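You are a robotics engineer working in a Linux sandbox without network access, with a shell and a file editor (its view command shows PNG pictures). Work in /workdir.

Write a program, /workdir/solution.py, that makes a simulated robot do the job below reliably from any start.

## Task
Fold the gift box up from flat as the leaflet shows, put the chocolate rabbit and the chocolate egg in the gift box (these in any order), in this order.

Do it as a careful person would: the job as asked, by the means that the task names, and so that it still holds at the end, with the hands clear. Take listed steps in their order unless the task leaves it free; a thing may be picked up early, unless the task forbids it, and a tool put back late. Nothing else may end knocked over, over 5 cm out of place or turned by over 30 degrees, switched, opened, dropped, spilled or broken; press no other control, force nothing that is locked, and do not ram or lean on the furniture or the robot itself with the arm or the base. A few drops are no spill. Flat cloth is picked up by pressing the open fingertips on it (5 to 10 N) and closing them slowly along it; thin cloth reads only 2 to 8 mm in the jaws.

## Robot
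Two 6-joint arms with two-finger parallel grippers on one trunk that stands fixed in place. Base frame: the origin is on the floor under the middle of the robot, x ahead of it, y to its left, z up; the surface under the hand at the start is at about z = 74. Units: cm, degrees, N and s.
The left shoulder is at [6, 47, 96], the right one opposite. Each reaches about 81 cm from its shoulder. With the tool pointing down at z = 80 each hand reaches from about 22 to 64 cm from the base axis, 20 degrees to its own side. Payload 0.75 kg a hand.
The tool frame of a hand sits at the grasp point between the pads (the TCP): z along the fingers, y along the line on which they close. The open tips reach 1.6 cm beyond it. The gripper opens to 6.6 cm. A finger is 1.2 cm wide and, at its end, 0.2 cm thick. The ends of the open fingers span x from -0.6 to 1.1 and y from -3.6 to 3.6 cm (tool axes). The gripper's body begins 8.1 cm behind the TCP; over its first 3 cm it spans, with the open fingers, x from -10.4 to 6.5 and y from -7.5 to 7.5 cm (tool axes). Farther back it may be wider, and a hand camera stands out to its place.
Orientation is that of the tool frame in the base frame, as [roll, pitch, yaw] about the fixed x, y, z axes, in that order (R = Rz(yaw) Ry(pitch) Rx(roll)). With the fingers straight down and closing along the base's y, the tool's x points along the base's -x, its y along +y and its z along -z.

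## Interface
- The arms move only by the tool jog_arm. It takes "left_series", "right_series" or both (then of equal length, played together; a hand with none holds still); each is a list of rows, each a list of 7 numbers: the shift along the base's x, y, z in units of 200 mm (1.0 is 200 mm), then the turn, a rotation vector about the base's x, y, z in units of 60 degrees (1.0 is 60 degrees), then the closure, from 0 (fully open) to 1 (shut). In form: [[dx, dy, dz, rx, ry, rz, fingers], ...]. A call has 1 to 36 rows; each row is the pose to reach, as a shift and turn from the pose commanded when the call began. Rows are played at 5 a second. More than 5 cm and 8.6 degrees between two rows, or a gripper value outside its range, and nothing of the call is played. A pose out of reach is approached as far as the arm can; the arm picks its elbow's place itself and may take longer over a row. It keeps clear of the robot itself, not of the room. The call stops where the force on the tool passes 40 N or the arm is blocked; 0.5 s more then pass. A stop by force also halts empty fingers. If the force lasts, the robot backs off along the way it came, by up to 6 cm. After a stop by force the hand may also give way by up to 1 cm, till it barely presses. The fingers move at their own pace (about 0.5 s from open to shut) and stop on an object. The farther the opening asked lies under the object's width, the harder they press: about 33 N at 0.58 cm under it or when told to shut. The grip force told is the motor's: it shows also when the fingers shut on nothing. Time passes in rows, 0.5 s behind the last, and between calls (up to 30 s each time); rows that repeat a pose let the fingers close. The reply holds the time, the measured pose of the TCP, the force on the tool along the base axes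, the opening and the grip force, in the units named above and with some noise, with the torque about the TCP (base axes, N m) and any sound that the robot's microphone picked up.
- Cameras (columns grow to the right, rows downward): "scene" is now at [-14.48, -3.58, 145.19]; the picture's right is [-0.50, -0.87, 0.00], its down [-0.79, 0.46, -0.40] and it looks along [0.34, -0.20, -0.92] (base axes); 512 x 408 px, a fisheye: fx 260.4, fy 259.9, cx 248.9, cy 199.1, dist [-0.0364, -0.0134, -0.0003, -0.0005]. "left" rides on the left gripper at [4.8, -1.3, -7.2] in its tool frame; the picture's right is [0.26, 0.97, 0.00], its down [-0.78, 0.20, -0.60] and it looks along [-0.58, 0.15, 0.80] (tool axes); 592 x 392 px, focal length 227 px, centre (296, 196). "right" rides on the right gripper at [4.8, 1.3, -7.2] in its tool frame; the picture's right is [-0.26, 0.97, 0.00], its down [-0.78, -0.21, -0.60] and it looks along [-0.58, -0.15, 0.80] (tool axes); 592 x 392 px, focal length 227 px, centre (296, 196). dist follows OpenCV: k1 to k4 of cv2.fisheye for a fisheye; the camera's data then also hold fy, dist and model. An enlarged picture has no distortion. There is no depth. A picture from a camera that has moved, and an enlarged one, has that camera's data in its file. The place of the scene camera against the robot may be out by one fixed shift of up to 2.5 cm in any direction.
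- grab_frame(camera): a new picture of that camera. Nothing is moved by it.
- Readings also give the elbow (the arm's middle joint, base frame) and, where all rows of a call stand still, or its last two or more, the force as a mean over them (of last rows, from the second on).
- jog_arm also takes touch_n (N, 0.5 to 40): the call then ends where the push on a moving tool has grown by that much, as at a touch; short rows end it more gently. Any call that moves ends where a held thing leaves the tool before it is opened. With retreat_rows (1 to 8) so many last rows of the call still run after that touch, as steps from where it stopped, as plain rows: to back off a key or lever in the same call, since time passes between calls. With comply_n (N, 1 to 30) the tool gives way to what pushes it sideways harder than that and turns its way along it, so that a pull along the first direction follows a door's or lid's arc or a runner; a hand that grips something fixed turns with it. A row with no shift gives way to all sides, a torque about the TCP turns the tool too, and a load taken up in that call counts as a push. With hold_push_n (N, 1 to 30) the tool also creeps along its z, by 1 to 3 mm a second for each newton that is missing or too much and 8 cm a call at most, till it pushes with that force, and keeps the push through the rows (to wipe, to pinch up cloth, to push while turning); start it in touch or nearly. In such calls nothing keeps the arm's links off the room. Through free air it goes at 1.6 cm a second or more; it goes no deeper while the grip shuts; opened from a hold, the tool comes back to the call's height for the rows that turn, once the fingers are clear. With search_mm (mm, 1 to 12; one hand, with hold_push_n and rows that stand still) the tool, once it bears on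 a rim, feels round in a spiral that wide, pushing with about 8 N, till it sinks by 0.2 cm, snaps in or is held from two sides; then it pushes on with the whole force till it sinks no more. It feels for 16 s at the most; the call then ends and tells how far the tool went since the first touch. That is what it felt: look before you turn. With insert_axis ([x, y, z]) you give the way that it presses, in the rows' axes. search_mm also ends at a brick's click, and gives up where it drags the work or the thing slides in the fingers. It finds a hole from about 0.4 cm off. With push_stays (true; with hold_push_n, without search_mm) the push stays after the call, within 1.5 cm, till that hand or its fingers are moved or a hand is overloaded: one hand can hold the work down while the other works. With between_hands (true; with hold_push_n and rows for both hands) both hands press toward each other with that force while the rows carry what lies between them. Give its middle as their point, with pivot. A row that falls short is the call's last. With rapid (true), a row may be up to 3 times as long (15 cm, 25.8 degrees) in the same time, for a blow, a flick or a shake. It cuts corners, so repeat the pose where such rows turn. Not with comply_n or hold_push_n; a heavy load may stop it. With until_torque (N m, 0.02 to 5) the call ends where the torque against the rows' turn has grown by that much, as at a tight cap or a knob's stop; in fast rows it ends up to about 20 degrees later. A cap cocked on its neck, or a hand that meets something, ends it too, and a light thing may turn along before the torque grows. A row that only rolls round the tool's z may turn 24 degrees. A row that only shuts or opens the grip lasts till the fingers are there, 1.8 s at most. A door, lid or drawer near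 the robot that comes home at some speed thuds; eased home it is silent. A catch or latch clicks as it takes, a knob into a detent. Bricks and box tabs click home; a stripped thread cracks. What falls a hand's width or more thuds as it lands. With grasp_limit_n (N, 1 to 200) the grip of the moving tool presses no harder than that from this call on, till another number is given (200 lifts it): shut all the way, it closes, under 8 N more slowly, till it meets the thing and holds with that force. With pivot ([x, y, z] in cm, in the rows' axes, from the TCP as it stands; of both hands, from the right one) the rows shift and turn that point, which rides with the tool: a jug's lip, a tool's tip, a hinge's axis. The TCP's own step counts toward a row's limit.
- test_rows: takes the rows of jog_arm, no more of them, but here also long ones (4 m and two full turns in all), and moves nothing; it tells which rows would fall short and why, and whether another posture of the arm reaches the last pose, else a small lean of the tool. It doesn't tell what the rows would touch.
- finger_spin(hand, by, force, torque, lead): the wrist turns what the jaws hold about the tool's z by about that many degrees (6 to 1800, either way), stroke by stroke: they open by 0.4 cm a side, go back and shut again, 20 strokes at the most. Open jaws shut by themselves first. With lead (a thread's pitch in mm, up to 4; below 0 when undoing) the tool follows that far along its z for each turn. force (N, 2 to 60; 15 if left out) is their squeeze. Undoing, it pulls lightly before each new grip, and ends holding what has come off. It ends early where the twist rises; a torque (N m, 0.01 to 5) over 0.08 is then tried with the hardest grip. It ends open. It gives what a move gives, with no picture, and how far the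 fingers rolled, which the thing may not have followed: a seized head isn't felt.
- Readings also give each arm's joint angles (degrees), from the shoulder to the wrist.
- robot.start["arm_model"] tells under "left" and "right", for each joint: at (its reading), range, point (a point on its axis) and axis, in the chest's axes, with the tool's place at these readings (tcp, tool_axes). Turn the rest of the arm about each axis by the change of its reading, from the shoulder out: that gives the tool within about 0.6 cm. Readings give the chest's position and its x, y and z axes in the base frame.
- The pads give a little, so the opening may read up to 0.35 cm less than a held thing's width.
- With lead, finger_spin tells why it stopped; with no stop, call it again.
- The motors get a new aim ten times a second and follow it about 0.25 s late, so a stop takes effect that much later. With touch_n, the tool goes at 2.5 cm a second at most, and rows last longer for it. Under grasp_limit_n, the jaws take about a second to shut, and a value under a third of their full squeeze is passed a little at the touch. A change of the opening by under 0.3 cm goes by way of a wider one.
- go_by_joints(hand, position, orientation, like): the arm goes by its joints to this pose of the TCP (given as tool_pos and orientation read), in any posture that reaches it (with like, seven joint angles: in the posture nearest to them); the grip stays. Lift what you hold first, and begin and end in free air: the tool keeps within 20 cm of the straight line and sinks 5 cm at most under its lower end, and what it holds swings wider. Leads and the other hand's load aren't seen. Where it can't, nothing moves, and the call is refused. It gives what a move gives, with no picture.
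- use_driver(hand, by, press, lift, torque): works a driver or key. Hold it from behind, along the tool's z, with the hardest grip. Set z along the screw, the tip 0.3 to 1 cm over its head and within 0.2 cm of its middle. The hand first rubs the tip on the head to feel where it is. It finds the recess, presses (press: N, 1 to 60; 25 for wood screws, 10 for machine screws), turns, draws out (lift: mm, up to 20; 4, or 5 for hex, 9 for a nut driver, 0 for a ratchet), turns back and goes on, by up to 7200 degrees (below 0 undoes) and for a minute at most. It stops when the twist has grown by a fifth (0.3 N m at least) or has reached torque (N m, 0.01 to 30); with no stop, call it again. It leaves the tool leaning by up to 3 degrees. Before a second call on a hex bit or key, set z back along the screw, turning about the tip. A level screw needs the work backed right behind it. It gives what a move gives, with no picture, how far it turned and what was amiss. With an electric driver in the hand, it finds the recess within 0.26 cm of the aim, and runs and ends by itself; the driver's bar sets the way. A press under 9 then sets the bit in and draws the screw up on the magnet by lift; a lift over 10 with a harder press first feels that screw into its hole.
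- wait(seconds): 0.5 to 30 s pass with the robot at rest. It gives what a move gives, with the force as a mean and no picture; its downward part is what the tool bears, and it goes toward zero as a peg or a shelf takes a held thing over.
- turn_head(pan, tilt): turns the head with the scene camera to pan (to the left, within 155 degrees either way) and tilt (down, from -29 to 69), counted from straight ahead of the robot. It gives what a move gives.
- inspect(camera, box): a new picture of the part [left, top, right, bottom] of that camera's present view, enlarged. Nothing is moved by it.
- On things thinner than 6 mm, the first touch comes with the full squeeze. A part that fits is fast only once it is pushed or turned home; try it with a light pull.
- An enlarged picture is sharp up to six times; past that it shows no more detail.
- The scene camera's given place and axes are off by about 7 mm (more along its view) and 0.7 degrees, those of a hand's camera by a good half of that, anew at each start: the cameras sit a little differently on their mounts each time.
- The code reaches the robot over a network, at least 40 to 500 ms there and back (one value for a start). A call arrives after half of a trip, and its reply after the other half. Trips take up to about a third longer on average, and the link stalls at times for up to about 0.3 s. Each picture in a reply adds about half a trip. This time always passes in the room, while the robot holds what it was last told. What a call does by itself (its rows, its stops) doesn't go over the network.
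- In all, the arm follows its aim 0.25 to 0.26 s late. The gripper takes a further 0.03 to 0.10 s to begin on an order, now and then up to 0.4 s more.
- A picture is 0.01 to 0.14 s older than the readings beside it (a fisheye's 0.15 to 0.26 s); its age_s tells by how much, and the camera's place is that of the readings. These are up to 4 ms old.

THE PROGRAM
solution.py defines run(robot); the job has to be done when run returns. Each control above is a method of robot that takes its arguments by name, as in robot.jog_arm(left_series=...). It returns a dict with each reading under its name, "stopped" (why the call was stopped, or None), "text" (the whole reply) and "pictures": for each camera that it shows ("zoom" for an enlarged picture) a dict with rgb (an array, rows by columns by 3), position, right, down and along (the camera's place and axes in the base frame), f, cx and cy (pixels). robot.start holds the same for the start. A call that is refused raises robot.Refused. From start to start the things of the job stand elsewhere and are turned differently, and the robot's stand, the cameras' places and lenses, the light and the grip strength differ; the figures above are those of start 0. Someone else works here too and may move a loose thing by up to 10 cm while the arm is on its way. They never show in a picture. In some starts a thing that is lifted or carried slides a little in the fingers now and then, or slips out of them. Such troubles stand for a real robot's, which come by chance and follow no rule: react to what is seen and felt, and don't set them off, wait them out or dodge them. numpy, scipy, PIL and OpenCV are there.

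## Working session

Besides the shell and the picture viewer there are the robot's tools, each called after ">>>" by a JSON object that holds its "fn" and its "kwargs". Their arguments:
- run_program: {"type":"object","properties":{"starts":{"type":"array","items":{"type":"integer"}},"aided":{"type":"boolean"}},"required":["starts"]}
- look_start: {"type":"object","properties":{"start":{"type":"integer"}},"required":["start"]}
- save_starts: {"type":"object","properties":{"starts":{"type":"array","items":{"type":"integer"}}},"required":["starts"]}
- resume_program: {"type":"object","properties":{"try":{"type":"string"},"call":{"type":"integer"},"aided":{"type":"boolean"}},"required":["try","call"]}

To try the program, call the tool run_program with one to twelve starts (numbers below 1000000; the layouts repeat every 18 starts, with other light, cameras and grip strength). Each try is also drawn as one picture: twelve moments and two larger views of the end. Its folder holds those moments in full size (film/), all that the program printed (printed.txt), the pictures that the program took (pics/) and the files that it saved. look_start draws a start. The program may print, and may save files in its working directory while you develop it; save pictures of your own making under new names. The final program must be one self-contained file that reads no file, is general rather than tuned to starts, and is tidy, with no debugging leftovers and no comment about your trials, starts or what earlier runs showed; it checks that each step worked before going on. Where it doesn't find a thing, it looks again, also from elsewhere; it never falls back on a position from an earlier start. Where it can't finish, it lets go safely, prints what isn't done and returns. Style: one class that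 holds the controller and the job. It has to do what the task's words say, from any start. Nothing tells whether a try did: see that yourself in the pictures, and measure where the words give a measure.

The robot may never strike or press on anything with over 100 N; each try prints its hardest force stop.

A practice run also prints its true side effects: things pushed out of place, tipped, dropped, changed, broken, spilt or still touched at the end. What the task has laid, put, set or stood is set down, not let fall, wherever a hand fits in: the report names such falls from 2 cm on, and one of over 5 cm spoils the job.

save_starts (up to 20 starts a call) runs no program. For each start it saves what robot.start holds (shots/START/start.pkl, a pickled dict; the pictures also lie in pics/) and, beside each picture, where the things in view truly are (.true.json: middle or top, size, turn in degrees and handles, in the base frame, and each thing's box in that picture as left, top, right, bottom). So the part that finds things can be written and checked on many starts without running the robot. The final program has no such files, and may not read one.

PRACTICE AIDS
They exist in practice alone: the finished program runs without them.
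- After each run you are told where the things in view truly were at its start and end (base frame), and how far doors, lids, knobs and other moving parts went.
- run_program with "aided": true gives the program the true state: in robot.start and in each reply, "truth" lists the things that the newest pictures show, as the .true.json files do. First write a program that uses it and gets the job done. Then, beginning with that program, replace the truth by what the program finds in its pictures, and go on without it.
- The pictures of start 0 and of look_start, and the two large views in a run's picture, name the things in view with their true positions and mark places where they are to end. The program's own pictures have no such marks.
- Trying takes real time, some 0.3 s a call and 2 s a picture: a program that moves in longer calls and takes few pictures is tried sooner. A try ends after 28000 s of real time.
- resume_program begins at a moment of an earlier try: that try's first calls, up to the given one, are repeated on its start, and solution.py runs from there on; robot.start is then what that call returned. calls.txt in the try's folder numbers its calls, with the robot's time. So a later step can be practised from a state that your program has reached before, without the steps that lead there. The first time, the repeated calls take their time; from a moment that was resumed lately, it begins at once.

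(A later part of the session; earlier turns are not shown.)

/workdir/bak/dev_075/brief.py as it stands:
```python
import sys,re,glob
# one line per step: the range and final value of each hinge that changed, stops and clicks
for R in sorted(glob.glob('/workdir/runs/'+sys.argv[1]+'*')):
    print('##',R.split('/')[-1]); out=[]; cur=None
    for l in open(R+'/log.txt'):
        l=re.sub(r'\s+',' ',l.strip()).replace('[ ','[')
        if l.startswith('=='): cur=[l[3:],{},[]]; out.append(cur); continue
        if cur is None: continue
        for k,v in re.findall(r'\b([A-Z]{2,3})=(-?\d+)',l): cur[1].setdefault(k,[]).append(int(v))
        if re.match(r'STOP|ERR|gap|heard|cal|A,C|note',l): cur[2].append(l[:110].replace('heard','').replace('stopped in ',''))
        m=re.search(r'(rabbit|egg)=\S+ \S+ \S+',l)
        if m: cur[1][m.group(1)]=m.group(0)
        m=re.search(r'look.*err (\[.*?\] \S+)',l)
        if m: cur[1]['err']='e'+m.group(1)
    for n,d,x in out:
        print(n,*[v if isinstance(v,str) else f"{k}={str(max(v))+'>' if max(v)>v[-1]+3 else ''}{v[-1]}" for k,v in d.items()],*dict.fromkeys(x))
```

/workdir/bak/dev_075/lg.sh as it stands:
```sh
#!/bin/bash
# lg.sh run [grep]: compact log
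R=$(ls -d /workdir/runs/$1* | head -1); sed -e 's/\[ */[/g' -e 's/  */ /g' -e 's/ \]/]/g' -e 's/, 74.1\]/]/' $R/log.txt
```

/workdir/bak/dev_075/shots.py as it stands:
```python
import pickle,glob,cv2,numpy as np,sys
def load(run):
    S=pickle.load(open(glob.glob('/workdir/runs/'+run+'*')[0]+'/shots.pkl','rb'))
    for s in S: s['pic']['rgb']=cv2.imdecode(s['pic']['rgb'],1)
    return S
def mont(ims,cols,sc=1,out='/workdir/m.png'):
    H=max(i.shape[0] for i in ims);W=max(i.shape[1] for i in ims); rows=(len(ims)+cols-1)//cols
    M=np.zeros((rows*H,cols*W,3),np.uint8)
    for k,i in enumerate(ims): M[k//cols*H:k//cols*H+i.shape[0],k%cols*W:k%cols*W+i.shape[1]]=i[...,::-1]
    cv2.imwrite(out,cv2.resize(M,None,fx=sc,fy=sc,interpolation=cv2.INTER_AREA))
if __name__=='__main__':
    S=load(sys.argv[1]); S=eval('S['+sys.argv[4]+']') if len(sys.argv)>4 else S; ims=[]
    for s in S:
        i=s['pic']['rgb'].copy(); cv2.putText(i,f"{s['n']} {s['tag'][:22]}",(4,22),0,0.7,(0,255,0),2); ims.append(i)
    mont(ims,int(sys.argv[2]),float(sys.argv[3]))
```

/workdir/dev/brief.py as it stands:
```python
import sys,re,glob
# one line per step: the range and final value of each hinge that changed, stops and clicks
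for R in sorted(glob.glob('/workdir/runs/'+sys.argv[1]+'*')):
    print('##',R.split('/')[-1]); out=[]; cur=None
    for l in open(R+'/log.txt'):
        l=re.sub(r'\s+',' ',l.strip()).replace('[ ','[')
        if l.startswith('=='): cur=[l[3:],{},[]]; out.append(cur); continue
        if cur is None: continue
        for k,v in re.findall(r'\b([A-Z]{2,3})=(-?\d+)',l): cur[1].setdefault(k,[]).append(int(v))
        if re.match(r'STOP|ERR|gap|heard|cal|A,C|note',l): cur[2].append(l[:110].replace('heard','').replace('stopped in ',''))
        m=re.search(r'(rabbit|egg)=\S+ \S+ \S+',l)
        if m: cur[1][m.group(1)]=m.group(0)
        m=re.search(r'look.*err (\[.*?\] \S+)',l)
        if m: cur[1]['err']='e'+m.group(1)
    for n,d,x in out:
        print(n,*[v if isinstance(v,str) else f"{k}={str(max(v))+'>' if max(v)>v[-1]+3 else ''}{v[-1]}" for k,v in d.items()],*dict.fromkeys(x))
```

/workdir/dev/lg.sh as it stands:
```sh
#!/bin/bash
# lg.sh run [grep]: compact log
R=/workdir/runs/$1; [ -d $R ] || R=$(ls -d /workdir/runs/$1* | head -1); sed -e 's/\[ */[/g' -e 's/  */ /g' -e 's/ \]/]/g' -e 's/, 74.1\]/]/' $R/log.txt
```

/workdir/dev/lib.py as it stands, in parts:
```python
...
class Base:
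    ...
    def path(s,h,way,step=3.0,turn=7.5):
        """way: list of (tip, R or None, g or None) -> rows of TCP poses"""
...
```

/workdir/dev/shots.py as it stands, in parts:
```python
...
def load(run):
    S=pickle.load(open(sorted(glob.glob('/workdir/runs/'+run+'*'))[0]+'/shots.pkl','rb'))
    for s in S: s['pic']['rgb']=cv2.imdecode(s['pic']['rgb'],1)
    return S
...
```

```bash
cd /workdir; dev/lg.sh 088_start12 | awk '/== drag/{f=1} f' | head -130 | cut -c1-190
```

```text
== drag[] #76
#77 l[-2.4 11.5 7.4] e[0.1 -0.2 0.1] F6 w0.0 r[-4.4 12.1 7.1] e[0.1 0.4 -0.2] F8 w0.0
#78 l[-2.5 11.5 1.3] e[-0. -0.2 -0.2] F5 w0.0 r[-4.3 12.1 1.3] e[0.2 0.4 -0.2] F7 w0.0
#79 glance [0. 0.] err [-0.2 -0.3] 
#80 l[-2.6 11.5 0.5] e[-0.1 -0.2 0.2] F10 w0.0 r[-4.2 11.9 0.5] e[0.3 0.2 0.2] F21 w0.0
#81 l[-2.6 11.7 0.2] e[-0.1 -0. -0.1] F10 w0.0 r[-4.2 11.8 0.4] e[0.3 0. 0.1] F14 w0.0 box=[31.3, -7.5]45,0
#82 l[-2.6 11.6 0.3] e[-0.1 -0. -0.] F18 w0.0 r[-4.2 11.8 0.4] e[0.3 0. -0.] F12 w0.0
#83 l[-19.9 13.2 0.3] e[-0.1 0.1 -0.1] F12 w0.0 r[-3.5 -5.1 0.2] e[-0.1 0.3 -0.1] F26 w0.0 box=[31.3, 3.4]92,0
#84 l[-2.5 11.8 0.5] e[-0. 0.1 0.1] F9 w0.0 r[-4.5 11.6 0.4] e[0. -0.1 0.1] F9 w0.0
#85 l[-2.3 11.3 9.4] e[0.2 -0.4 0.4] F9 w0.0 r[-4.6 11.4 9.1] e[-0.1 -0.3 0.1] F10 w0.0
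#86 l[10. 19.4 13.8] e[0.2 -0.1 -0.2] F12 w0.0 r[-2.3 21.4 14.1] e[-0.2 -0.3 0.1] F18 w0.0
#87 look [30.9 3.1] 3.4 scale 0.999 err [-0.4 -0.3] 0.4 
 folds w1 w26 e0 e0 f0 f0 e0 e15 e0 e0
== crease[1] #87
#88 l[-0.1 15. 11.] e[-0.1 -0. -0.] F5 w6.6 r[-0. 10.9 11.3] e[-0. -0.1 0.3] F11 w0.0
#89 glance [0. -0.] err [-0.4 -0.3] 
#90 l[11.9 0.5 1.6] e[0. -0.3 0.1] F16 w6.6
#91 r[7.8 0.6 1.9] e[0.2 -0.2 0.4] F6 w0.0
#92 r[7.7 0.6 0.6] e[0.1 -0.2 0.1] F17 w0.0
#93 r[7.6 0.8 0.3] e[0. -0. -0.1] F11 w0.0
 right hand out of reach, approached as far as the arm can: row 2 (row 2: the arm would meet the robot's body; short by 0.5 cm and 1.0 degrees)
#94 r[7.6 0.8 0.5] e[0. 0. 0.] F19 w0.0
ERR crease a hand fell short of its pose
== back_off[] #94
#95 l[12. 0.4 1.6] e[0. 0. -0.] F10 w6.6
#96 l[12.3 0.3 10.3] e[0.3 -0.1 0.3] F7 w6.6
#97 r[7. -0.3 11.4] e[-0.7 -1.1 1.4] F10 w0.0
#98 l[12.3 0.2 10.4] e[0.3 -0.2 0.4] F7 w6.6
#99 l[12.3 0.2 10.5] e[0.3 -0.2 0.5] F8 w6.6
#100 r[6.9 -0.3 11.5] e[-0.8 -1.1 1.5] F9 w0.0
#101 l[7. 21.6 14.2] e[0.1 0.1 0.2] F14 w6.6 r[-4.5 19.7 15.1] e[-0.1 -0.7 1.1] F8 w0.0
#102 look [30.8 2.9] 3.5 scale 1.000 err [-0.4 -0.3] 0.5 
 folds w1 w26 e0 e0 f0 f0 e0 e15 e0 e0
#103 egg r0 [36. -31.8] y140 m0.05 true [36.2, -32.0] -134.0
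#103 rabbit r0 [34.5 40.2] y346 m0.14 true [35.6, 41.0] -14.0
== drag[] #103
#104 l[-0.1 11.9 7.2] e[-0.1 0.2 -0.1] F7 w0.0 r[-0.2 10.8 8.6] e[-0.2 -0.9 1.3] F8 w0.0
#105 l[-0.1 11.9 1.5] e[-0.1 0.2 -0.] F7 w0.0 r[-0.1 10.8 2.8] e[-0.1 -0.9 1.3] F7 w0.0
#106 glance [0. 0.] err [-0.4 -0.3] 
#107 l[-0.1 11.9 0.3] e[-0.1 0.2 0.] F15 w0.0 r[0.1 11.2 1.1] e[0.1 -0.5 0.8] F10 w0.0 box=[31.3, 3.1]93,0
#108 l[-0. 11.8 0.3] e[-0. 0.1 0.] F11 w0.0 r[0.1 11.4 0.6] e[0.1 -0.3 0.3] F6 w0.0
#109 l[-0. 11.8 0.3] e[-0. 0.1 -0.] F15 w0.0 r[0.2 11.4 0.4] e[0.1 -0.3 -0.] F9 w0.0
#110 l[3.6 12.2 0.3] e[-0.6 -0.3 -0.1] F21 w0.0 r[-6. 10.7 0.3] e[0.1 -0.2 -0.1] F23 w0.0 box=[35.2, 3.5]95,0
#111 l[0.1 11.7 0.4] e[0.1 0. 0.] F13 w0.0 r[-0.2 11.5 0.4] e[-0.2 -0.2 -0.] F10 w0.0 box=[35.6, 3.7]94,0
#112 l[0.7 11.7 9.4] e[0.7 -0. 0.4] F10 w0.0 r[-0.5 11.4 9.6] e[-0.5 -0.3 0.6] F10 w0.0
#113 l[3.8 20.5 14.5] e[0.2 -0.2 0.5] F14 w0.0 r[1.8 20.3 14.8] e[-0.6 -0.6 0.8] F18 w0.0
#114 look [35.2 3.5] 4.7 scale 0.999 err [-0.4 -0.2] 0.7 
 folds w1 w0 e0 e0 f0 f0 e0 e15 e15 e0
== crease[-1] #114
#115 r[-0.4 14.6 11.7] e[-0.4 -0.4 0.7] F12 w6.6 l[0.2 10.7 11.1] e[0.2 -0.3 0.1] F10 w0.0
#116 glance [-0. -0.] err [-0.4 -0.3] 
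#117 r[11.6 0.3 2.3] e[-0.3 -0.5 0.8] F17 w6.6
#118 l[7.6 1.1 1.4] e[0. 0.3 -0.1] F6 w0.0
#119 l[7.8 0.7 0.7] e[0.2 -0.1 0.2] F17 w0.0
#120 l[7.8 0.6 0.6] e[0.2 -0.2 0.2] F14 w0.0
#121 l[7.8 0.6 0.5] e[0.2 -0.2 -0.] F20 w0.0
#122 l[7.8 0.6 0.5] e[0.2 -0.2 -0.] F12 w0.0
#123 glance none err [-0.5 -0.3] 
#124 r[11.4 0.1 0.8] e[-0.4 -0.7 0.8] F7 w6.6
#125 r[11.7 0.7 0.3] e[-0.1 -0.1 0.2] F14 w6.6
#126 r[10.9 0.6 0.3] e[0.1 -0.2 0.2] F20 w6.6
#127 r[10.7 0.5 0.3] e[-0.1 -0.3 0.2] F19 w6.6 l[7.8 0.7 0.5] e[0.2 -0.1 -0.] F16 w0.0 box=[35.9, 3.6, 74.2]95,0
#128 r[8.7 0.9 3.5] e[-1.9 0.1 0.7] F10 w6.6
#129 r[7.8 1.2 6.4] e[-1.8 0.4 0.2] F10 w6.6
#130 r[5.9 1.4 10.] e[-1.7 0.6 -0.] F10 w6.6
#131 r[8.9 0.9 6.5] e[-0.8 0.1 0.6] F7 w6.6
#132 r[11.8 0.8 4.6] e[-0.3 0. 0.6] F8 w6.6 l[7.8 0.8 0.5] e[0.2 0. 0.] F12 w0.0
#133 l[7.9 0.7 0.7] e[0.3 -0.1 0.1] F10 w0.0 r[11.9 0.8 4.5] e[-0.2 0. 0.5] F7 w6.6
#134 l[7.9 0.6 9.4] e[0.3 -0.2 0.4] F9 w0.0 r[11.9 0.8 9.7] e[-0.2 -0. 0.7] F10 w6.6
#135 l[3.3 21.3 14.4] e[0.2 -0.1 0.4] F14 w0.0 r[-0. 20.3 14.4] e[-0.4 -0.2 0.4] F11 w6.6
#136 look [35.6 3.3] 6.3 scale 0.999 err [-0.4 -0.3] 0.3 
 folds w0 w0 e0 e0 f0 f0 e0 e15 e15 e0
#137 egg r0 [36. -31.8] y141 m0.07 true [36.2, -32.0] -134.0
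#137 rabbit r0 [34.5 40.1] y345 m0.14 true [35.6, 41.0] -14.0
== crease[-1] #137
#138 r[-0.3 14.8 11.3] e[-0.3 -0.2 0.3] F17 w6.6 l[0.2 10.8 11.2] e[0.2 -0.2 0.2] F12 w0.0
#139 glance [-0. -0.] err [-0.4 -0.3] 
#140 r[11.8 0.8 2.] e[-0.1 0. 0.5] F17 w6.6
#141 l[7.6 0.6 1.7] e[-0. -0.2 0.2] F6 w0.0
#142 l[7.6 0.7 0.6] e[-0. -0.1 0.2] F9 w0.0
#143 l[7.6 0.6 0.6] e[-0. -0.2 0.1] F11 w0.0
#144 l[7.6 0.6 0.5] e[-0. -0.2 -0.1] F19 w0.0
#145 l[7.5 0.7 0.5] e[-0.1 -0.1 -0.] F13 w0.0
#146 glance none err [-0.4 -0.3] 
#147 r[11.7 0.7 0.3] e[-0.1 -0.1 0.2] F17 w6.6
#148 r[11.7 0.8 0.1] e[-0.1 -0. 0.1] F11 w6.6
#149 r[10.9 0.7 0.2] e[0.1 -0.1 0.1] F25 w6.6
#150 r[10.9 0.7 0.2] e[0.1 -0.1 0.1] F21 w6.6 l[7.7 0.8 0.5] e[0.1 -0. -0.] F15 w0.0
#151 r[10.5 0.6 2.6] e[-0.1 -0.2 -0.1] F16 w6.6 box=[36.2, 3.8, 75.0]96,8 BW=2 FW=8
#152 r[7.8 1.1 6.3] e[-1.9 0.3 0.1] F11 w6.6 box=[36.1, 3.8, 74.2]96,0 BW=0 FW=0
#153 r[5.8 1.4 9.7] e[-1.7 0.6 -0.4] F10 w6.6
#154 r[9. 0.9 6.2] e[-0.8 0.1 0.3] F8 w6.6
#155 r[11.8 0.8 4.2] e[-0.3 0. 0.2] F7 w6.6 l[7.7 0.9 0.5] e[0.1 0.1 -0.] F9 w0.0
#156 l[8. 0.7 0.8] e[0.4 -0.1 0.3] F12 w0.0 r[11.9 0.9 4.] e[-0.2 0.1 -0.] F7 w6.6
#157 l[7.9 0.7 9.4] e[0.3 -0.1 0.4] F8 w0.0 r[11.9 0.8 9.2] e[-0.2 0. 0.2] F10 w6.6
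#158 l[3.5 21.4 14.4] e[0.2 -0.1 0.4] F13 w0.0 r[0.9 20.1 14.2] e[-0.4 -0.2 0.2] F10 w6.6
#159 look [35.7 3.5] 6.4 scale 1.000 err [-0.4 -0.3] 0.4 
 folds w1 w0 e0 e0 f0 f0 e0 e15 e15 e0
#160 egg r0 [36. -31.8] y142 m0.06 true [36.2, -32.0] -134.0
#160 rabbit r0 [34.5 40.1] y346 m0.14 true [35.6, 41.0] -14.0
== crease[-1] #160
#161 r[-0.2 14.8 11.2] e[-0.2 -0.2 0.2] F14 w6.6 l[0.2 10.8 10.9] e[0.2 -0.2 -0.1] F12 w0.0
#162 glance [0.1 0.] err [-0.3 -0.3] 
#163 r[11.7 0.6 1.8] e[-0.2 -0.2 0.3] F17 w6.6
#164 l[7.6 0.8 1.4] e[0. -0. -0.1] F7 w0.0
#165 l[7.6 0.7 0.6] e[-0. -0.1 0.2] F15 w0.0
#166 l[7.6 0.7 0.6] e[0. -0.1 0.1] F16 w0.0
#167 l[7.6 0.7 0.5] e[0. -0.1 -0.] F20 w0.0
#168 l[7.6 0.8 0.5] e[-0. 0. -0.] F14 w0.0
#169 glance none err [-0.3 -0.3] 
#170 r[11.6 0.5 0.3] e[-0.2 -0.3 0.3] F7 w6.6
#171 r[11.7 0.7 0.1] e[-0.1 -0.1 0.1] F15 w6.6
#172 r[11. 0.7 0.1] e[0.2 -0.1 0.] F22 w6.6
#173 r[10.8 0.7 0.1] e[0. -0.1 -0.] F25 w6.6 l[7.7 1. 0.5] e[0.1 0.2 -0.] F20 w0.0
#174 r[10.4 0.7 2.4] e[-0.1 -0.1 -0.3] F14 w6.6 box=[36.5, 4.1, 75.0]96,8 FW=8
#175 r[9.4 0.7 6.2] e[-0.3 -0.1 -0.] F14 w6.6 box=[36.8, 4.1, 76.2]96,20 BW=5 FW=19
#176 r[6. 1.5 9.6] e[-1.5 0.7 -0.5] F10 w6.6 box=[36.4, 4.1, 74.4]96,2 BW=0 FW=2
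#177 r[9. 1. 5.9] e[-0.8 0.2 -0.] F6 w6.6
#178 r[12. 0.7 3.9] e[-0.1 -0.1 -0.1] F8 w6.6 l[7.9 1.1 0.5] e[0.3 0.3 -0.] F10 w0.0
#179 l[7.8 0.9 0.7] e[0.2 0.1 0.1] F7 w0.0 r[12.1 0.8 3.8] e[-0. -0. -0.2] F7 w6.6 box=[36.4, 3.9]96,0
#180 l[8. 0.5 9.4] e[0.4 -0.3 0.4] F8 w0.0 r[12. 0.7 8.9] e[-0.1 -0.1 -0.1] F10 w6.6
#181 l[3.3 21.3 14.3] e[0.2 0.1 0.3] F10 w0.0 r[1.4 20.4 14.2] e[-0.2 -0.1 0.2] F10 w6.6
#182 look [36. 3.7] 6.7 scale 0.999 err [-0.4 -0.2] 0.7 
 folds w4 w0 e0 e0 f0 f0 e0 e15 e15 e0
#183 egg r0 [36. -31.8] y141 m0.06 true [36.2, -32.0] -134.0
#183 rabbit r0 [34.5 40.2] y346 m0.13 true [35.6, 41.0] -14.0
== crease[-1] #183
#184 r[-0.1 15. 10.8] e[-0.1 -0. -0.2] F15 w6.6 l[0.3 10.8 11.1] e[0.3 -0.2 0.1] F13 w0.0
#185 glance [-0. -0.] err [-0.4 -0.3] 
#186 r[11.9 0.6 1.5] e[0. -0.2 -0.] F17 w6.6
```

```bash
cd /workdir; dev/lg.sh 088_start2 | awk '/== raise_wall\[1\]/{f=1} f' | head -78 | cut -c1-150
```

```text
== raise_wall[1] #167
#168 l[0.1 15. 10.8] e[0.1 -0. -0.2] F15 w6.6 r[-0.1 11. 11.] e[-0.1 -0. 0.] F15 w0.0
#169 glance [-0. -0.] err [0. -0.5] 
#170 l[12. 2.9 1.5] e[0. -0.1 0.] F20 w6.6
#171 r[0.7 1.5 1.7] e[-0. -0. 0.2] F5 w0.0
#172 r[0.7 1.5 0.5] e[-0. 0. 0.] F16 w0.0
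#173 r[0.7 1.6 0.4] e[-0. 0.1 -0.1] F11 w0.0
#174 r[0.6 1.6 0.5] e[-0.1 0.1 -0.] F20 w0.0
#175 r[0.7 1.6 0.5] e[-0. 0.1 -0.] F16 w0.0
#176 glance [-0. -0.] err [0. -0.4] 
#177 l[12.2 2.8 0.6] e[0.2 -0.2 0.6] F21 w6.6
#178 l[12.2 2.8 0.6] e[0.2 -0.2 0.5] F18 w6.5
#179 l[11.2 3.1 0.3] e[0.4 0.1 0.1] F26 w6.6
#180 l[10.9 3.1 0.9] e[0.3 0.1 0.1] F25 w6.6 r[0.7 1.6 0.5] e[-0. 0.1 -0.] F12 w0.0 FW=19
#181 l[8.3 3.3 3.4] e[0.6 0.3 0.3] F26 w6.6 box=[34.3, 4.5]93,0 FW=63
#182 l[3.8 3.3 2.8] e[0.5 0.3 -0.1] F23 w6.6 FW=135
#183 l[3.4 3.3 2.4] e[0.6 0.3 0.1] F19 w6.6 FW=143 LFE=-18 RFE=-18
#185 l[9.1 3.1 3.5] e[0.1 0.1 0.] F21 w6.6 r[0.9 1.5 0.5] e[0.2 0. -0.] F9 w0.0 FW=88
#186 l[9.2 5. 7.9] e[0.2 -0. -0.1] F21 w6.6
#187 l[9.2 5. 7.8] e[0.2 -0. -0.2] F20 w6.6 r[0.8 1.5 0.5] e[0.1 -0. -0.] F5 w0.0
#188 l[9.3 5.1 8.9] e[0.3 0.1 -0.1] F11 w6.6 r[0.6 1.5 9.3] e[-0.1 0. 0.3] F9 w0.0
#189 l[2.5 21. 14.1] e[0.2 0. 0.1] F19 w6.6 r[-1.7 20.9 14.3] e[-0.2 -0.1 0.3] F15 w0.0
#190 look [34.3 4.] 2.7 scale 1.001 err [-0. -0.5] -0.3 
 folds w88 w90 e0 e0 f0 f0 e-15 e-30 e-30 e-15
#191 egg r0 [31.1 -37.] y124 m0.06 true [31.7, -37.2] -152.0
#191 rabbit r0 [46.6 41.7] y326 m0.17 true [46.7, 42.5] -31.0
== drag[1, 0] #191
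#192 l[0. 11.8 7.3] e[0. 0.1 0.] F7 w0.0 r[0. 11.8 7.3] e[0. 0.1 0.] F7 w0.0
#193 l[0.1 11.6 1.3] e[0.1 -0.1 -0.2] F8 w0.0 r[0.1 11.7 1.4] e[0.1 0. -0.1] F7 w0.0
#194 glance [0. 0.] err [0. -0.4] 
#195 l[-0.1 11.7 0.2] e[-0.1 0.1 -0.1] F7 w0.0 r[0.1 11.7 0.5] e[0.1 -0. 0.2] F19 w0.0
#196 l[-0.2 11.9 -0.] e[-0.2 0.2 -0.3] F7 w0.0 r[0.1 11.6 0.5] e[0. -0.1 0.2] F12 w0.0 box=[34.5, 4.8]93,0
#197 l[-0.2 11.9 0.3] e[-0.2 0.2 -0.1] F19 w0.0 r[0.1 11.7 0.4] e[0. -0.1 -0.] F18 w0.0
#198 l[1.8 8.9 0.4] e[-0.1 0.4 -0.] F30 w0.0 r[-0.3 14.6 0.4] e[0.4 -0.2 0.1] F17 w0.0 box=[35.9, 2.1]90,0
#199 l[-0. 11.9 0.4] e[-0. 0.2 0.] F15 w0.0 r[-0. 11.9 0.5] e[-0. 0.2 0.1] F11 w0.0 box=[36.1, 1.8, 74.2]90,0
#200 l[0.1 11.7 9.] e[0.1 -0. 0.] F11 w0.0 r[-0.5 11.8 9.1] e[-0.5 0.1 0.1] F8 w0.0
#201 l[0.9 24. 14.2] e[0.2 0. 0.2] F18 w0.0 r[-0.9 18. 14.2] e[-0.1 -0. 0.2] F17 w0.0
#202 look [36.1 1.4] -0.1 scale 1.001 err [-0. -0.4] -0.1 
 folds w88 w90 e0 e0 f0 f0 e-15 e-30 e-30 e-15
== loosen_flap[1] #202
#203 l[0.2 14.9 10.8] e[0.2 -0.1 -0.2] F14 w6.6 r[-0.2 11. 11.] e[-0.2 -0. -0.] F15 w0.0
#204 glance [0. 0.] err [-0. -0.4] 
#205 l[-2.4 20.9 1.3] e[0.1 0.3 -0.2] F8 w6.6
#206 r[6.4 -1.9 6.] e[-0. 0.1 -0.] F5 w4.0
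#207 glance none err [-0. -0.4] 
#208 r[6.3 -2.1 2.6] e[-0.1 -0.1 0.] F4 w4.0
#209 r[6.4 -2.1 2.6] e[-0. -0.1 0.] F5 w0.2
#210 l[-2.7 20.8 0.] e[-0.2 0.3 -0.] F13 w6.6
#211 l[-2.7 20.7 -0.] e[-0.2 0.2 -0.1] F11 w6.5
#212 r[6.4 -2. 4.7] e[-0. -0. 0.2] F8 w0.2 box=[35.9, 1.8, 75.2]90,10 BW=79
#213 l[-2.3 19.1 0.2] e[0.2 0.4 -0.1] F19 w6.6
#214 r[6.4 -1.7 2.6] e[0. 0.3 0.] F23 w0.2 box=[35.8, 1.4, 74.2]90,0 BW=91 RIW=3 ROW=5 RWT=3
#215 l[-2.4 15.9 2.3] e[0.1 -0.5 0.5] F10 w6.6 r[6.4 -1.8 2.6] e[0. 0.2 0.] F23 w0.2 RIW=17 ROW=20 RWT=13
#216 l[-2.4 19.2 3.4] e[0.1 -0.3 0.2] F17 w6.6 r[6.5 -1.9 2.6] e[0.1 0.1 0.] F9 w0.2 RIW=6 ROW=6 RWT=1
#217 r[6.4 -1.9 2.6] e[0. 0.1 0.] F4 w3.0
== bend_flap[1] #217
#218 l[-2.4 19.4 8.2] e[0.1 -0.1 0.2] F11 w6.6 r[6.2 -2.1 8.2] e[-0.2 -0.1 0.2] F8 w3.0
#219 l[-0.1 20.5 1.5] e[-0.1 -0.1 -0.] F8 w2.2
#220 r[-0.2 -10.5 1.7] e[-0.2 0.1 0.2] F23 w0.0
#221 r[-0.3 -10.6 0.6] e[-0.3 -0. 0.2] F24 w0.0
#222 r[-0.3 -10.5 0.3] e[-0.3 0.1 -0.2] F15 w0.0 ROW=2
#223 r[-0.3 -10.5 0.6] e[-0.3 0.1 -0.] F28 w0.0 box=[35.9, 1.6, 74.5]89,2
#224 r[-0.3 -10.5 0.6] e[-0.3 0.1 -0.] F16 w0.0
#225 glance none err [0.2 -0.2] 
#226 l[0. 20.3 0.2] e[0. -0.1 0.2] F20 w2.2
#227 l[0. 20.3 0.2] e[0. -0.1 0.1] F14 w2.1
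#228 l[-0.1 18.6 0.3] e[-0.1 0.1 -0.] F16 w2.2 RIW=11 RWT=7
#229 l[-0. 18.1 1.5] e[-0. -0. -0.1] F12 w2.2 RIW=16 ROW=4 RWT=12
#230 l[0. 17.4 2.5] e[0. 0.1 -0.] F12 w2.2 RIW=20 ROW=6 RWT=18
#231 l[0. 16.3 3.3] e[0. -0. 0.1] F14 w2.2 RWT=31
#232 l[-0. 15.5 3.4] e[-0. 0.1 0.1] F19 w2.3 RWT=45
#233 l[0. 14.3 3.3] e[0. -0.1 0.1] F19 w2.2 ROW=3 RWT=72
#235 l[0.2 20.9 4.2] e[0.2 -0.1 0.2] F18 w2.2 RIW=5 RWT=36
#236 l[0.1 21. 4.2] e[0.1 -0. 0.2] F17 w2.2 r[-0.3 -10.5 0.7] e[-0.3 0.1 0.] F15 w0.0 box=[35.9, 1.6]89,0
#237 l[0.1 21. 9.1] e[0.1 0. 0.1] F13 w2.2 r[-0.1 -10.8 9.2] e[-0.1 -0.2 0.2] F8 w0.0
#238 l[0.6 23.6 14.4] e[0.2 -0. 0.4] F9 w2.2 r[-0.6 18.2 14.3] e[-0.2 -0.1 0.3] F9 w0.0
#239 look [35.9 1.1] -0.9 scale 1.000 err [0. -0.5] 0.1 
 folds w88 w90 e0 e0 f45 f0 e-15 e-30 e-30 e-15
```

```bash
cd /workdir; cat dev/shots.py; cat > /tmp/v.py <<'E'
import sys; sys.path.insert(0,'/workdir/dev')
from shots import *
S=load('088_start12')
print([(s['n'],s['kind']) for s in S][:40])
E
python3 /tmp/v.py
```

```text
import pickle,glob,cv2,numpy as np,sys
def load(run):
    S=pickle.load(open(sorted(glob.glob('/workdir/runs/'+run+'*'))[0]+'/shots.pkl','rb'))
    for s in S: s['pic']['rgb']=cv2.imdecode(s['pic']['rgb'],1)
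    return S
def mont(ims,cols,sc=1,out='/workdir/m.png'):
    H=max(i.shape[0] for i in ims);W=max(i.shape[1] for i in ims); rows=(len(ims)+cols-1)//cols
    M=np.zeros((rows*H,cols*W,3),np.uint8)
    for k,i in enumerate(ims): M[k//cols*H:k//cols*H+i.shape[0],k%cols*W:k%cols*W+i.shape[1]]=i[...,::-1]
    cv2.imwrite(out,cv2.resize(M,None,fx=sc,fy=sc,interpolation=cv2.INTER_AREA))
if __name__=='__main__':
    S=load(sys.argv[1]); S=eval('S['+sys.argv[4]+']') if len(sys.argv)>4 else S; ims=[]
    for s in S:
        i=s['pic']['rgb'].copy(); cv2.putText(i,f"{s['n']} {s['tag'][:22]}",(4,22),0,0.7,(0,255,0),2); ims.append(i)
    mont(ims,int(sys.argv[2]),float(sys.argv[3]))
[(5, 'zoom'), (6, 'zoom'), (7, 'zoom'), (8, 'zoom'), (10, 'left'), (12, 'left'), (14, 'left'), (17, 'zoom'), (19, 'right'), (21, 'right'), (23, 'right'), (26, 'zoom'), (28, 'zoom'), (29, 'zoom'), (31, 'zoom'), (32, 'zoom'), (33, 'zoom'), (34, 'zoom'), (36, 'zoom'), (38, 'right'), (42, 'right'), (55, 'zoom'), (57, 'zoom'), (59, 'zoom'), (61, 'left'), (74, 'zoom'), (76, 'zoom'), (79, 'zoom'), (87, 'zoom'), (89, 'zoom'), (102, 'zoom'), (103, 'zoom'), (106, 'zoom'), (114, 'zoom'), (116, 'zoom'), (123, 'zoom'), (136, 'zoom'), (137, 'zoom'), (139, 'zoom'), (146, 'zoom')]
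```

```bash
cd /workdir; cat > /tmp/zerr.py <<'E'
import pickle,glob,numpy as np,sys
np.set_printoptions(precision=2,suppress=True,linewidth=200)
rows=[]
for R in sorted(glob.glob('runs/08[478]_*')+glob.glob('runs/075*')):
    try: st=pickle.load(open(R+'/states.pkl','rb'))
    except: continue
    prev={1:None,-1:None}; base={}
    for n in sorted(st):
        d=pickle.loads(st[n])
        for k in(1,-1):
            h=d['hands'][k]; e=h.error[2]
            if prev[k] is not None and abs(e-prev[k])>1e-6:
                if k not in base: base[k]=e
                else:
                    r=np.linalg.norm((h.tcp-h.arm.point[0])[:2]); rad=(h.tcp-h.arm.point[0])[:2]/r
                    rows.append((R[5:],k,d['tag'][:11],r,e-base[k],e-prev[k],h.opening,h.axes[:2,2]@rad,h.axes[:2,1]@rad, h.axes[:2,1]@[-rad[1],rad[0]]))
            prev[k]=e
pickle.dump(rows,open('/tmp/zerr.pkl','wb'))
import collections
G=collections.defaultdict(list)
for r in rows: G[(r[2],r[1],r[6]>1)].append(r)
for g,v in sorted(G.items()):
    per=collections.defaultdict(list)
    for r in v: per[r[0]].append(r[4])
    a=np.array([np.mean(x) for x in per.values()])
    print(g,len(v),'reach %.0f'%np.mean([r[3] for r in v]),'err mean %.2f sd %.2f'%(a.mean(),a.std()),'step %.2f sd %.2f max %.2f'%(np.mean([r[5] for r in v]),np.std([r[5] for r in v]),np.abs([r[5] for r in v]).max()),a)
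E
python3 /tmp/zerr.py
```

```text
('back_off[]', -1, False) 1 reach 51 err mean 0.17 sd 0.00 step 0.24 sd 0.00 max 0.24 [0.17]
('bend_flap[-', -1, True) 11 reach 42 err mean -0.09 sd 0.22 step 0.06 sd 0.11 max 0.23 [-0.01  0.13 -0.03  0.09 -0.17 -0.58 -0.09]
('bend_flap[-', 1, False) 13 reach 63 err mean 0.07 sd 0.08 step -0.05 sd 0.15 max 0.38 [ 0.18  0.04  0.19 -0.05  0.02  0.05  0.05]
('bend_flap[1', -1, False) 11 reach 65 err mean 0.08 sd 0.14 step 0.04 sd 0.17 max 0.37 [ 0.23  0.09 -0.07  0.2  -0.16  0.23  0.17 -0.03]
('bend_flap[1', 1, True) 11 reach 41 err mean 0.05 sd 0.26 step 0.12 sd 0.19 max 0.31 [ 0.36 -0.32  0.23  0.38 -0.24 -0.05  0.23 -0.17]
('crease[-1]', -1, True) 20 reach 55 err mean -0.08 sd 0.10 step -0.09 sd 0.10 max 0.23 [-0.15 -0.17  0.15 -0.09 -0.15  0.   -0.04 -0.19 -0.07 -0.14  0.06 -0.11 -0.18]
('crease[-1]', 1, False) 20 reach 56 err mean 0.03 sd 0.08 step -0.03 sd 0.12 max 0.23 [ 0.03  0.01 -0.1   0.16  0.04 -0.06  0.15  0.03  0.11  0.09 -0.02  0.04 -0.07]
('crease[1]', -1, False) 34 reach 54 err mean 0.21 sd 0.56 step 0.18 sd 0.28 max 0.60 [-0.03  0.19  0.24  0.01  0.19  0.1   0.03  0.16 -0.13  0.1   2.18  0.11 -0.05 -0.1 ]
('crease[1]', 1, True) 34 reach 55 err mean 0.00 sd 0.14 step -0.03 sd 0.12 max 0.34 [-0.19  0.18 -0.06 -0.02  0.17  0.09 -0.03  0.14 -0.22  0.01  0.25 -0.11 -0.12 -0.05]
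('curl_flap[-', -1, True) 2 reach 46 err mean 0.18 sd 0.35 step 0.05 sd 0.24 max 0.29 [-0.17  0.52]
('curl_flap[-', 1, False) 6 reach 51 err mean 0.01 sd 0.14 step 0.03 sd 0.06 max 0.15 [ 0.12 -0.18  0.18 -0.06]
('curl_flap[1', -1, False) 10 reach 54 err mean 0.08 sd 0.08 step 0.00 sd 0.02 max 0.03 [0.02 0.23 0.05 0.08 0.01]
('curl_flap[1', 1, True) 6 reach 40 err mean 0.06 sd 0.31 step -0.00 sd 0.11 max 0.19 [ 0.09 -0.33  0.43]
('drag[0]', -1, False) 9 reach 51 err mean -0.07 sd 0.09 step -0.02 sd 0.09 max 0.16 [ 0.02 -0.19 -0.03]
('drag[0]', 1, False) 9 reach 44 err mean 0.02 sd 0.17 step 0.04 sd 0.16 max 0.36 [-0.01  0.23 -0.17]
('drag[1, 0]', -1, False) 30 reach 49 err mean -0.07 sd 0.07 step -0.01 sd 0.13 max 0.47 [-0.   -0.17 -0.04]
('drag[1, 0]', 1, False) 29 reach 43 err mean 0.02 sd 0.17 step 0.02 sd 0.12 max 0.40 [ 0.02  0.23 -0.2 ]
('drag[11]', -1, False) 16 reach 47 err mean 0.12 sd 0.06 step 0.06 sd 0.11 max 0.27 [0.03 0.16 0.15]
('drag[11]', 1, False) 16 reach 45 err mean 0.10 sd 0.21 step 0.03 sd 0.18 max 0.33 [ 0.26 -0.2   0.25]
('drag[12]', -1, False) 6 reach 50 err mean 0.10 sd 0.05 step -0.02 sd 0.04 max 0.07 [0.05 0.15]
('drag[12]', 1, False) 6 reach 47 err mean 0.28 sd 0.00 step 0.02 sd 0.05 max 0.12 [0.29 0.28]
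('drag[13]', -1, False) 3 reach 52 err mean 0.06 sd 0.00 step -0.01 sd 0.01 max 0.02 [0.06]
('drag[13]', 1, False) 2 reach 51 err mean 0.31 sd 0.00 step 0.02 sd 0.01 max 0.03 [0.31]
('drag[14]', -1, False) 3 reach 52 err mean 0.08 sd 0.00 step 0.02 sd 0.01 max 0.04 [0.08]
('drag[14]', 1, False) 3 reach 51 err mean 0.30 sd 0.00 step -0.01 sd 0.02 max 0.03 [0.3]
('drag[15]', -1, False) 3 reach 52 err mean 0.08 sd 0.00 step 0.00 sd 0.00 max 0.01 [0.08]
('drag[15]', 1, False) 3 reach 51 err mean 0.28 sd 0.00 step -0.01 sd 0.01 max 0.03 [0.28]
('drag[]', -1, False) 65 reach 48 err mean 0.13 sd 0.20 step 0.03 sd 0.15 max 0.60 [ 0.   -0.    0.32  0.13  0.02  0.09 -0.    0.65  0.1   0.01]
('drag[]', 1, False) 65 reach 44 err mean 0.09 sd 0.16 step 0.05 sd 0.09 max 0.33 [ 0.    0.24 -0.14  0.28  0.23 -0.05 -0.12  0.21  0.24  0.03]
('fold_ears[-', 1, False) 6 reach 50 err mean 0.08 sd 0.14 step 0.11 sd 0.16 max 0.32 [ 0.1  -0.18  0.21  0.19  0.19 -0.02]
('fold_ears[1', -1, False) 51 reach 54 err mean 0.05 sd 0.08 step 0.04 sd 0.08 max 0.46 [ 0.03  0.11  0.22  0.06  0.05  0.08  0.06  0.03  0.07 -0.12 -0.05]
('loosen_flap', -1, False) 6 reach 53 err mean 0.10 sd 0.03 step 0.01 sd 0.04 max 0.07 [0.08 0.13 0.07]
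('loosen_flap', -1, True) 13 reach 41 err mean -0.11 sd 0.22 step -0.22 sd 0.27 max 0.60 [-0.22  0.22 -0.15  0.16 -0.15 -0.47 -0.11]
('loosen_flap', 1, False) 3 reach 51 err mean 0.20 sd 0.02 step -0.05 sd 0.07 max 0.14 [0.22 0.19]
('loosen_flap', 1, True) 11 reach 41 err mean -0.00 sd 0.33 step -0.13 sd 0.18 max 0.38 [ 0.18 -0.62  0.43  0.18 -0.08 -0.02  0.29 -0.39]
('raise_wall[', -1, False) 12 reach 56 err mean 0.04 sd 0.07 step -0.01 sd 0.07 max 0.13 [-0.01  0.04  0.21  0.05  0.07  0.11  0.04  0.05 -0.02  0.11 -0.07 -0.05]
('raise_wall[', -1, True) 24 reach 53 err mean -0.09 sd 0.10 step -0.09 sd 0.13 max 0.30 [-0.14 -0.17  0.14 -0.06 -0.18  0.   -0.04 -0.18 -0.03 -0.14  0.03 -0.2  -0.18]
('raise_wall[', 1, False) 24 reach 51 err mean 0.06 sd 0.13 step -0.02 sd 0.09 max 0.17 [ 0.06  0.14 -0.15  0.2   0.18 -0.12  0.19  0.17 -0.07  0.15  0.    0.1  -0.11]
('raise_wall[', 1, True) 12 reach 53 err mean -0.02 sd 0.17 step -0.10 sd 0.22 max 0.44 [-0.22  0.22 -0.03 -0.05  0.22  0.05 -0.08  0.21 -0.32 -0.13 -0.2   0.04]
('right_walls', 1, False) 5 reach 50 err mean 0.07 sd 0.14 step 0.01 sd 0.02 max 0.03 [ 0.11 -0.15  0.24  0.18 -0.03]
```

```bash
cd /workdir; cat > /tmp/zerr2.py <<'E'
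import pickle,glob,numpy as np
np.set_printoptions(precision=2,suppress=True,linewidth=200)
rows=pickle.load(open('/tmp/zerr.pkl','rb'))
for R in sorted(glob.glob('runs/08[478]_*')+glob.glob('runs/075*')):
    st=pickle.load(open(R+'/states.pkl','rb')); d=pickle.loads(st[max(st)])
    for k in(1,-1):
        h=d['hands'][k]
        f=lambda tags,op:[r[4] for r in rows if r[0]==R[5:] and r[1]==k and r[2].startswith(tags) and (r[6]>1)==op]
        m=lambda v:'%5.2f'%np.median(v) if v else '    -'
        print(R[5:].ljust(12),'%2d'%k,h.mount_turn,h.mount,'| loosen',m(f(('loosen','curl'),True)),'bend',m(f('bend',True)),'wall',m(f(('crease','raise'),True)),'drag',m(f('drag',False)),'far hold',m(f('bend',False)),'hold',m(f(('raise','fold_e'),False)))
E
python3 /tmp/zerr2.py
```

```text
075_start1    1 [-0.77 -0.6   3.8 ] [ 0.79  0.09 -0.59] | loosen  0.09 bend     - wall -0.21 drag  0.00 far hold     - hold  0.08
075_start1   -1 [0.29 0.3  4.49] [-0.15 -0.45  0.12] | loosen -0.17 bend     - wall -0.14 drag  0.01 far hold     - hold  0.01
075_start12   1 [-0.32 -0.01 -0.67] [ 0.16 -0.11  0.31] | loosen     - bend     - wall  0.20 drag  0.25 far hold     - hold  0.14
075_start12  -1 [-0.49  0.58  1.83] [-0.02 -0.25  0.28] | loosen     - bend     - wall -0.17 drag -0.00 far hold     - hold  0.10
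075_start3    1 [ 0.35  0.55 -3.38] [-0.69 -0.12  0.66] | loosen -0.33 bend     - wall -0.05 drag -0.15 far hold     - hold -0.17
075_start3   -1 [ 0.99 -0.19 -0.64] [-0.25  0.24  0.37] | loosen  0.52 bend     - wall  0.15 drag  0.32 far hold     - hold  0.22
075_start8    1 [-0.51 -0.4   2.61] [-0.31 -0.5   0.48] | loosen  0.43 bend     - wall -0.04 drag  0.30 far hold     - hold  0.21
075_start8   -1 [ 0.44 -0.61  0.24] [-0.7   0.07  0.26] | loosen     - bend     - wall -0.07 drag  0.13 far hold     - hold  0.05
084_start12   1 [-0.27  0.   -0.61] [ 0.17 -0.07  0.29] | loosen  0.18 bend  0.36 wall  0.19 drag  0.28 far hold  0.18 hold  0.19
084_start12  -1 [-0.61  0.58  1.75] [-0.   -0.24  0.26] | loosen -0.22 bend -0.01 wall -0.16 drag  0.07 far hold  0.23 hold  0.06
084_start16   1 [ 0.71  0.3  -3.96] [0.43 0.01 0.08] | loosen -0.62 bend -0.32 wall  0.07 drag -0.22 far hold     - hold -0.12
084_start16  -1 [ 0.62  0.54 -1.  ] [-0.35  0.    0.11] | loosen     - bend     - wall  0.00 drag  0.16 far hold  0.09 hold  0.11
084_start8    1 [-0.52 -0.43  2.68] [-0.34 -0.49  0.49] | loosen  0.43 bend  0.23 wall -0.05 drag  0.27 far hold  0.04 hold  0.19
084_start8   -1 [ 0.47 -0.56  0.26] [-0.71  0.06  0.25] | loosen  0.22 bend  0.13 wall -0.04 drag  0.14 far hold -0.07 hold  0.06
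084_start9    1 [0. 0. 0.] [0. 0. 0.] | loosen     - bend     - wall     - drag     - far hold     - hold     -
084_start9   -1 [0. 0. 0.] [0. 0. 0.] | loosen     - bend     - wall     - drag     - far hold     - hold     -
087_start12   1 [-0.27 -0.   -0.62] [ 0.15 -0.11  0.31] | loosen  0.18 bend  0.38 wall  0.17 drag  0.23 far hold  0.19 hold  0.17
087_start12  -1 [-0.53  0.6   1.79] [-0.02 -0.23  0.29] | loosen -0.15 bend -0.02 wall -0.18 drag  0.02 far hold  0.20 hold  0.06
087_start4    1 [-0.56 -0.7   2.73] [ 0.6   0.47 -0.74] | loosen -0.08 bend -0.24 wall -0.27 drag -0.06 far hold -0.05 hold -0.04
087_start4   -1 [ 0.71 -0.02 -2.74] [-0.   -0.4   0.39] | loosen  0.16 bend  0.09 wall -0.07 drag  0.08 far hold -0.16 hold  0.01
087_start6    1 [ 0.22  1.16 -2.48] [0.26 0.03 0.01] | loosen     - bend     - wall  0.02 drag -0.12 far hold     - hold     -
087_start6   -1 [ 0.1  -0.25 -1.16] [ 0.31  0.15 -0.62] | loosen     - bend     - wall     - drag -0.00 far hold     - hold     -
087_start9    1 [-0.08  0.62 -2.41] [-0.23 -0.    0.18] | loosen     - bend     - wall  0.25 drag  0.21 far hold     - hold     -
087_start9   -1 [ 0.8  -1.5  -3.93] [-0.31 -0.12  0.07] | loosen     - bend     - wall     - drag  0.19 far hold     - hold     -
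088_start12   1 [-0.32 -0.04 -0.62] [ 0.17 -0.07  0.28] | loosen     - bend     - wall     - drag  0.24 far hold     - hold  0.14
088_start12  -1 [-0.59  0.58  1.83] [-0.   -0.22  0.27] | loosen     - bend     - wall -0.15 drag  0.13 far hold     - hold     -
088_start13   1 [-0.48  0.21 -1.65] [ 0.15 -0.13 -0.17] | loosen -0.02 bend -0.05 wall -0.12 drag  0.02 far hold  0.02 hold  0.00
088_start13  -1 [-0.38 -0.44  0.48] [ 0.2  -0.01 -0.13] | loosen -0.15 bend -0.17 wall  0.04 drag  0.00 far hold  0.23 hold  0.07
088_start2    1 [-0.65 -0.07  2.4 ] [ 0.77  0.14 -0.58] | loosen  0.29 bend  0.23 wall -0.16 drag  0.23 far hold  0.13 hold  0.10
088_start2   -1 [-1.12 -0.76  0.51] [-0.39 -0.59  1.09] | loosen -0.48 bend -0.58 wall -0.16 drag -0.20 far hold  0.17 hold -0.12
088_start6    1 [ 0.21  1.12 -2.49] [0.26 0.02 0.07] | loosen -0.39 bend -0.17 wall -0.00 drag -0.20 far hold  0.05 hold -0.11
088_start6   -1 [ 0.   -0.23 -1.2 ] [ 0.31  0.14 -0.61] | loosen -0.11 bend -0.09 wall -0.18 drag -0.04 far hold -0.03 hold -0.05
```

```bash
cd /workdir; cat runs/086_start16/printed.txt | cut -c1-170; python3 dev/brief.py 087_start4 | grep -E "loosen|bend|ears"; python3 dev/brief.py 087_start12 | grep -E "loosen|bend|ears" | head
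```

```text
== try 1 7 20
grip tip -2.47 20.85 1.21 F [1.4 0.4 3.5] Fh 7 box [35.5, 1.3, 74.1] -87.0 0 z 74.2 [0.0, 0.8, -0.0] 90.8 84.6
felt tip -2.61 20.59 0.08 F [-3.6  5.2 20.6] Fh 6 box [35.4, 1.3, 74.1] -87.0 0 z 74.2 [0.0, 0.8, -0.0] 90.9 84.6
lift tip -2.61 20.60 0.08 F [-4.   6.2 21.5] Fh 10 box [35.5, 1.2, 75.0] -87.0 8 z 75.1 [0.2, 0.8, -0.0] 82.5 84.6
under tip -2.24 18.99 0.22 F [-8.7 13.1  4.9] Fh 10 box [35.6, 1.1, 75.1] -88.0 8 z 75.1 [0.1, -0.1, -0.0] 82.4 84.6
down tip -2.38 18.66 0.26 F [-6.4  7.4  3.1] Fh 18 box [35.5, 0.8, 74.2] -88.0 0 z 75.0 [4.7, 2.4, 2.0] 91.2 84.6
14 tip -2.31 18.64 0.45 F [  0.7   6.3 -10. ] Fh 19 box [35.5, 0.8, 74.2] -88.0 0 z 75.1 [4.7, 3.5, 3.1] 91.2 84.6
20 tip -2.02 18.03 1.43 F [ 0.2  5.1 -9.1] Fh 19 box [35.5, 0.8, 74.2] -88.0 0 z 75.8 [6.5, 8.9, 7.9] 91.4 84.6
26 tip -1.98 17.75 1.92 F [ -0.3   6.6 -10.4] Fh 18 box [35.5, 0.8, 74.2] -88.0 0 z 76.1 [7.1, 11.4, 10.1] 91.5 84.6
32 tip -2.04 17.57 2.32 F [  0.1   5.  -10.7] Fh 17 box [35.5, 0.8, 74.3] -88.0 1 z 76.5 [8.0, 13.1, 11.7] 92.4 84.6
38 tip -2.00 17.32 2.71 F [ 0.6  6.8 -9.8] Fh 18 box [35.5, 0.8, 74.3] -88.0 1 z 76.7 [8.6, 15.4, 13.6] 92.4 84.6
44 tip -2.08 16.98 3.19 F [  1.6   4.3 -10.2] Fh 19 box [35.5, 0.8, 74.3] -88.0 2 z 77.1 [9.6, 19.8, 13.8] 93.2 83.9
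off tip -2.32 19.23 3.54 F [ 9.  -8.  -8.7] Fh 9 box [35.5, 0.8, 74.2] -88.0 0 z 74.5 [0.0, 5.8, 0.3] 91.3 83.9
end tip -2.21 19.30 8.43 F [ -1.6  -0.2 -10.4] Fh 9 box [35.5, 0.9, 74.1] -88.0 0 z 74.5 [0.0, 5.8, 0.3] 85.1 83.9
10
bent tip 2.74 23.72 14.67 F [ 3.2 -2.4 -7.1] Fh 10 box [35.4, 0.7, 74.1] -88.0 0 z 76.2 [-0.0, 42.3, -0.8] 85.0 83.9
30
== try -1 7 20
grip tip 2.57 20.89 1.08 F [2.9 1.6 4. ] Fh 8 box [35.4, 0.7, 74.1] -88.0 0 z 74.3 [0.5, 0.9, -0.0] 90.9 83.8
felt tip 2.59 20.78 0.07 F [-1.4  2.  18.3] Fh 6 box [35.4, 0.7, 74.1] -88.0 0 z 74.3 [0.5, 0.9, -0.0] 91.0 83.8
lift tip 2.58 20.80 0.06 F [ 2.5  6.2 18.1] Fh 10 box [35.3, 0.7, 75.0] -88.0 8 z 75.2 [0.5, 0.9, -0.0] 83.7 83.8
under tip 2.31 19.24 0.11 F [10.9 14.8  7.2] Fh 9 box [35.2, 0.8, 75.0] -88.0 8 z 75.1 [0.5, 0.6, -0.0] 83.6 83.8
down tip 2.39 19.01 0.10 F [ 9.2 10.7  6.5] Fh 19 box [35.2, 1.0, 74.2] -88.0 0 z 75.0 [4.8, 2.6, 2.1] 92.0 83.8
14 tip 2.37 18.97 0.19 F [-5.7  5.2 -7.6] Fh 22 box [35.2, 1.0, 74.2] -88.0 0 z 75.0 [3.5, 4.1, 3.8] 92.1 83.8
20 tip 2.31 18.72 1.02 F [ 4.1 11.4 -8.2] Fh 22 box [35.2, 1.0, 74.2] -88.0 0 z 75.4 [2.4, 10.1, 9.9] 92.1 83.8
26 tip 2.24 18.21 1.62 F [ 2.2  8.5 -7.5] Fh 21 box [35.2, 1.0, 74.2] -88.0 0 z 76.1 [6.4, 12.0, 11.1] 92.1 83.8
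32 tip 2.21 17.93 2.10 F [ 1.7  7.3 -9.5] Fh 21 box [35.2, 1.0, 74.2] -88.0 0 z 76.3 [6.7, 14.8, 13.7] 92.1 83.8
38 tip 2.20 17.62 2.47 F [ 1.4  6.8 -8.9] Fh 22 box [35.2, 1.0, 74.2] -88.0 0 z 76.6 [7.1, 19.0, 14.1] 92.1 83.8
44 tip 2.23 17.11 2.97 F [ 0.5  4.7 -8. ] Fh 20 box [35.2, 1.0, 74.2] -88.0 0 z 76.9 [8.1, 25.0, 14.1] 92.2 83.8
off tip 2.28 19.35 3.34 F [-10.   -8.7  -8. ] Fh 11 box [35.2, 0.9, 74.2] -88.0 0 z 74.7 [0.0, 9.1, 0.5] 92.1 83.8
end tip 2.23 19.49 8.25 F [ 1.9  0.8 -9.8] Fh 8 box [35.2, 0.9, 74.1] -88.0 0 z 74.7 [0.0, 9.1, 0.5] 85.1 83.8
30
bent tip -1.13 18.02 14.01 F [10.1  6.3  0.2] Fh 10 box [35.3, 0.9, 74.1] -88.0 0 z 76.3 [0.0, 47.0, -1.5] 85.0 83.8
40
loosen_flap[1] #347 FW=90>86 LIW=14>0 LOW=13>0 LWT=18>5 LFE=-11
bend_flap[1] #362 LIW=14>-1 LWT=78>38 e[0.1 0.2] 0.4
loosen_flap[-1] #386 FW=86 RIW=14>1 ROW=10>-1 RWT=27>10
bend_flap[-1] #401 RIW=12>-2 RWT=90>43 ROW=0 e[0.2 0.2] 0.0
fold_ears[1, [1, -1]] #436 LBE=164>72 BW=79 LFE=160>89 FW=90>74 e[0.1 0.2] 0.4
fold_ears[-1, [-1, 1]] #465 RBE=167>74 BW=84>80 FW=92>76 RFE=164>91 e[0.2 0.2] 0.3
loosen_flap[1] #224 BW=93>88 RIW=14>0 ROW=14>0 RWT=20>5
bend_flap[1] #239 RIW=13>-1 RWT=93>46 ROW=0 e[-0.3 -0.3] 0.9
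loosen_flap[-1] #263 BW=92>88 LIW=12>1 LOW=18>4 LWT=13>0
bend_flap[-1] #278 LOW=3 e[-0.3 -0.3] 0.6 gap -0.3
loosen_flap[-1] #313 BW=92>88 LOW=20>6 LBE=-17 LIW=11>1 LWT=12>0
bend_flap[-1] #328 LOW=4 e[-0.4 -0.3] 1.2 gap -0.1
loosen_flap[-1] #352 BW=92>88 RFE=-18 LOW=20>6 LBE=-17 LIW=10>1 LWT=11>0
bend_flap[-1] #367 LOW=5 e[-0.3 -0.3] 0.5 gap -0.2
loosen_flap[-1] #402 BW=92>88 LOW=21>7 LBE=-17 LIW=10>1 LWT=11>1
bend_flap[-1] #417 LOW=5 LIW=95>35 LWT=11>0 e[-0.3 -0.3] 0.3 gap -0.7
```

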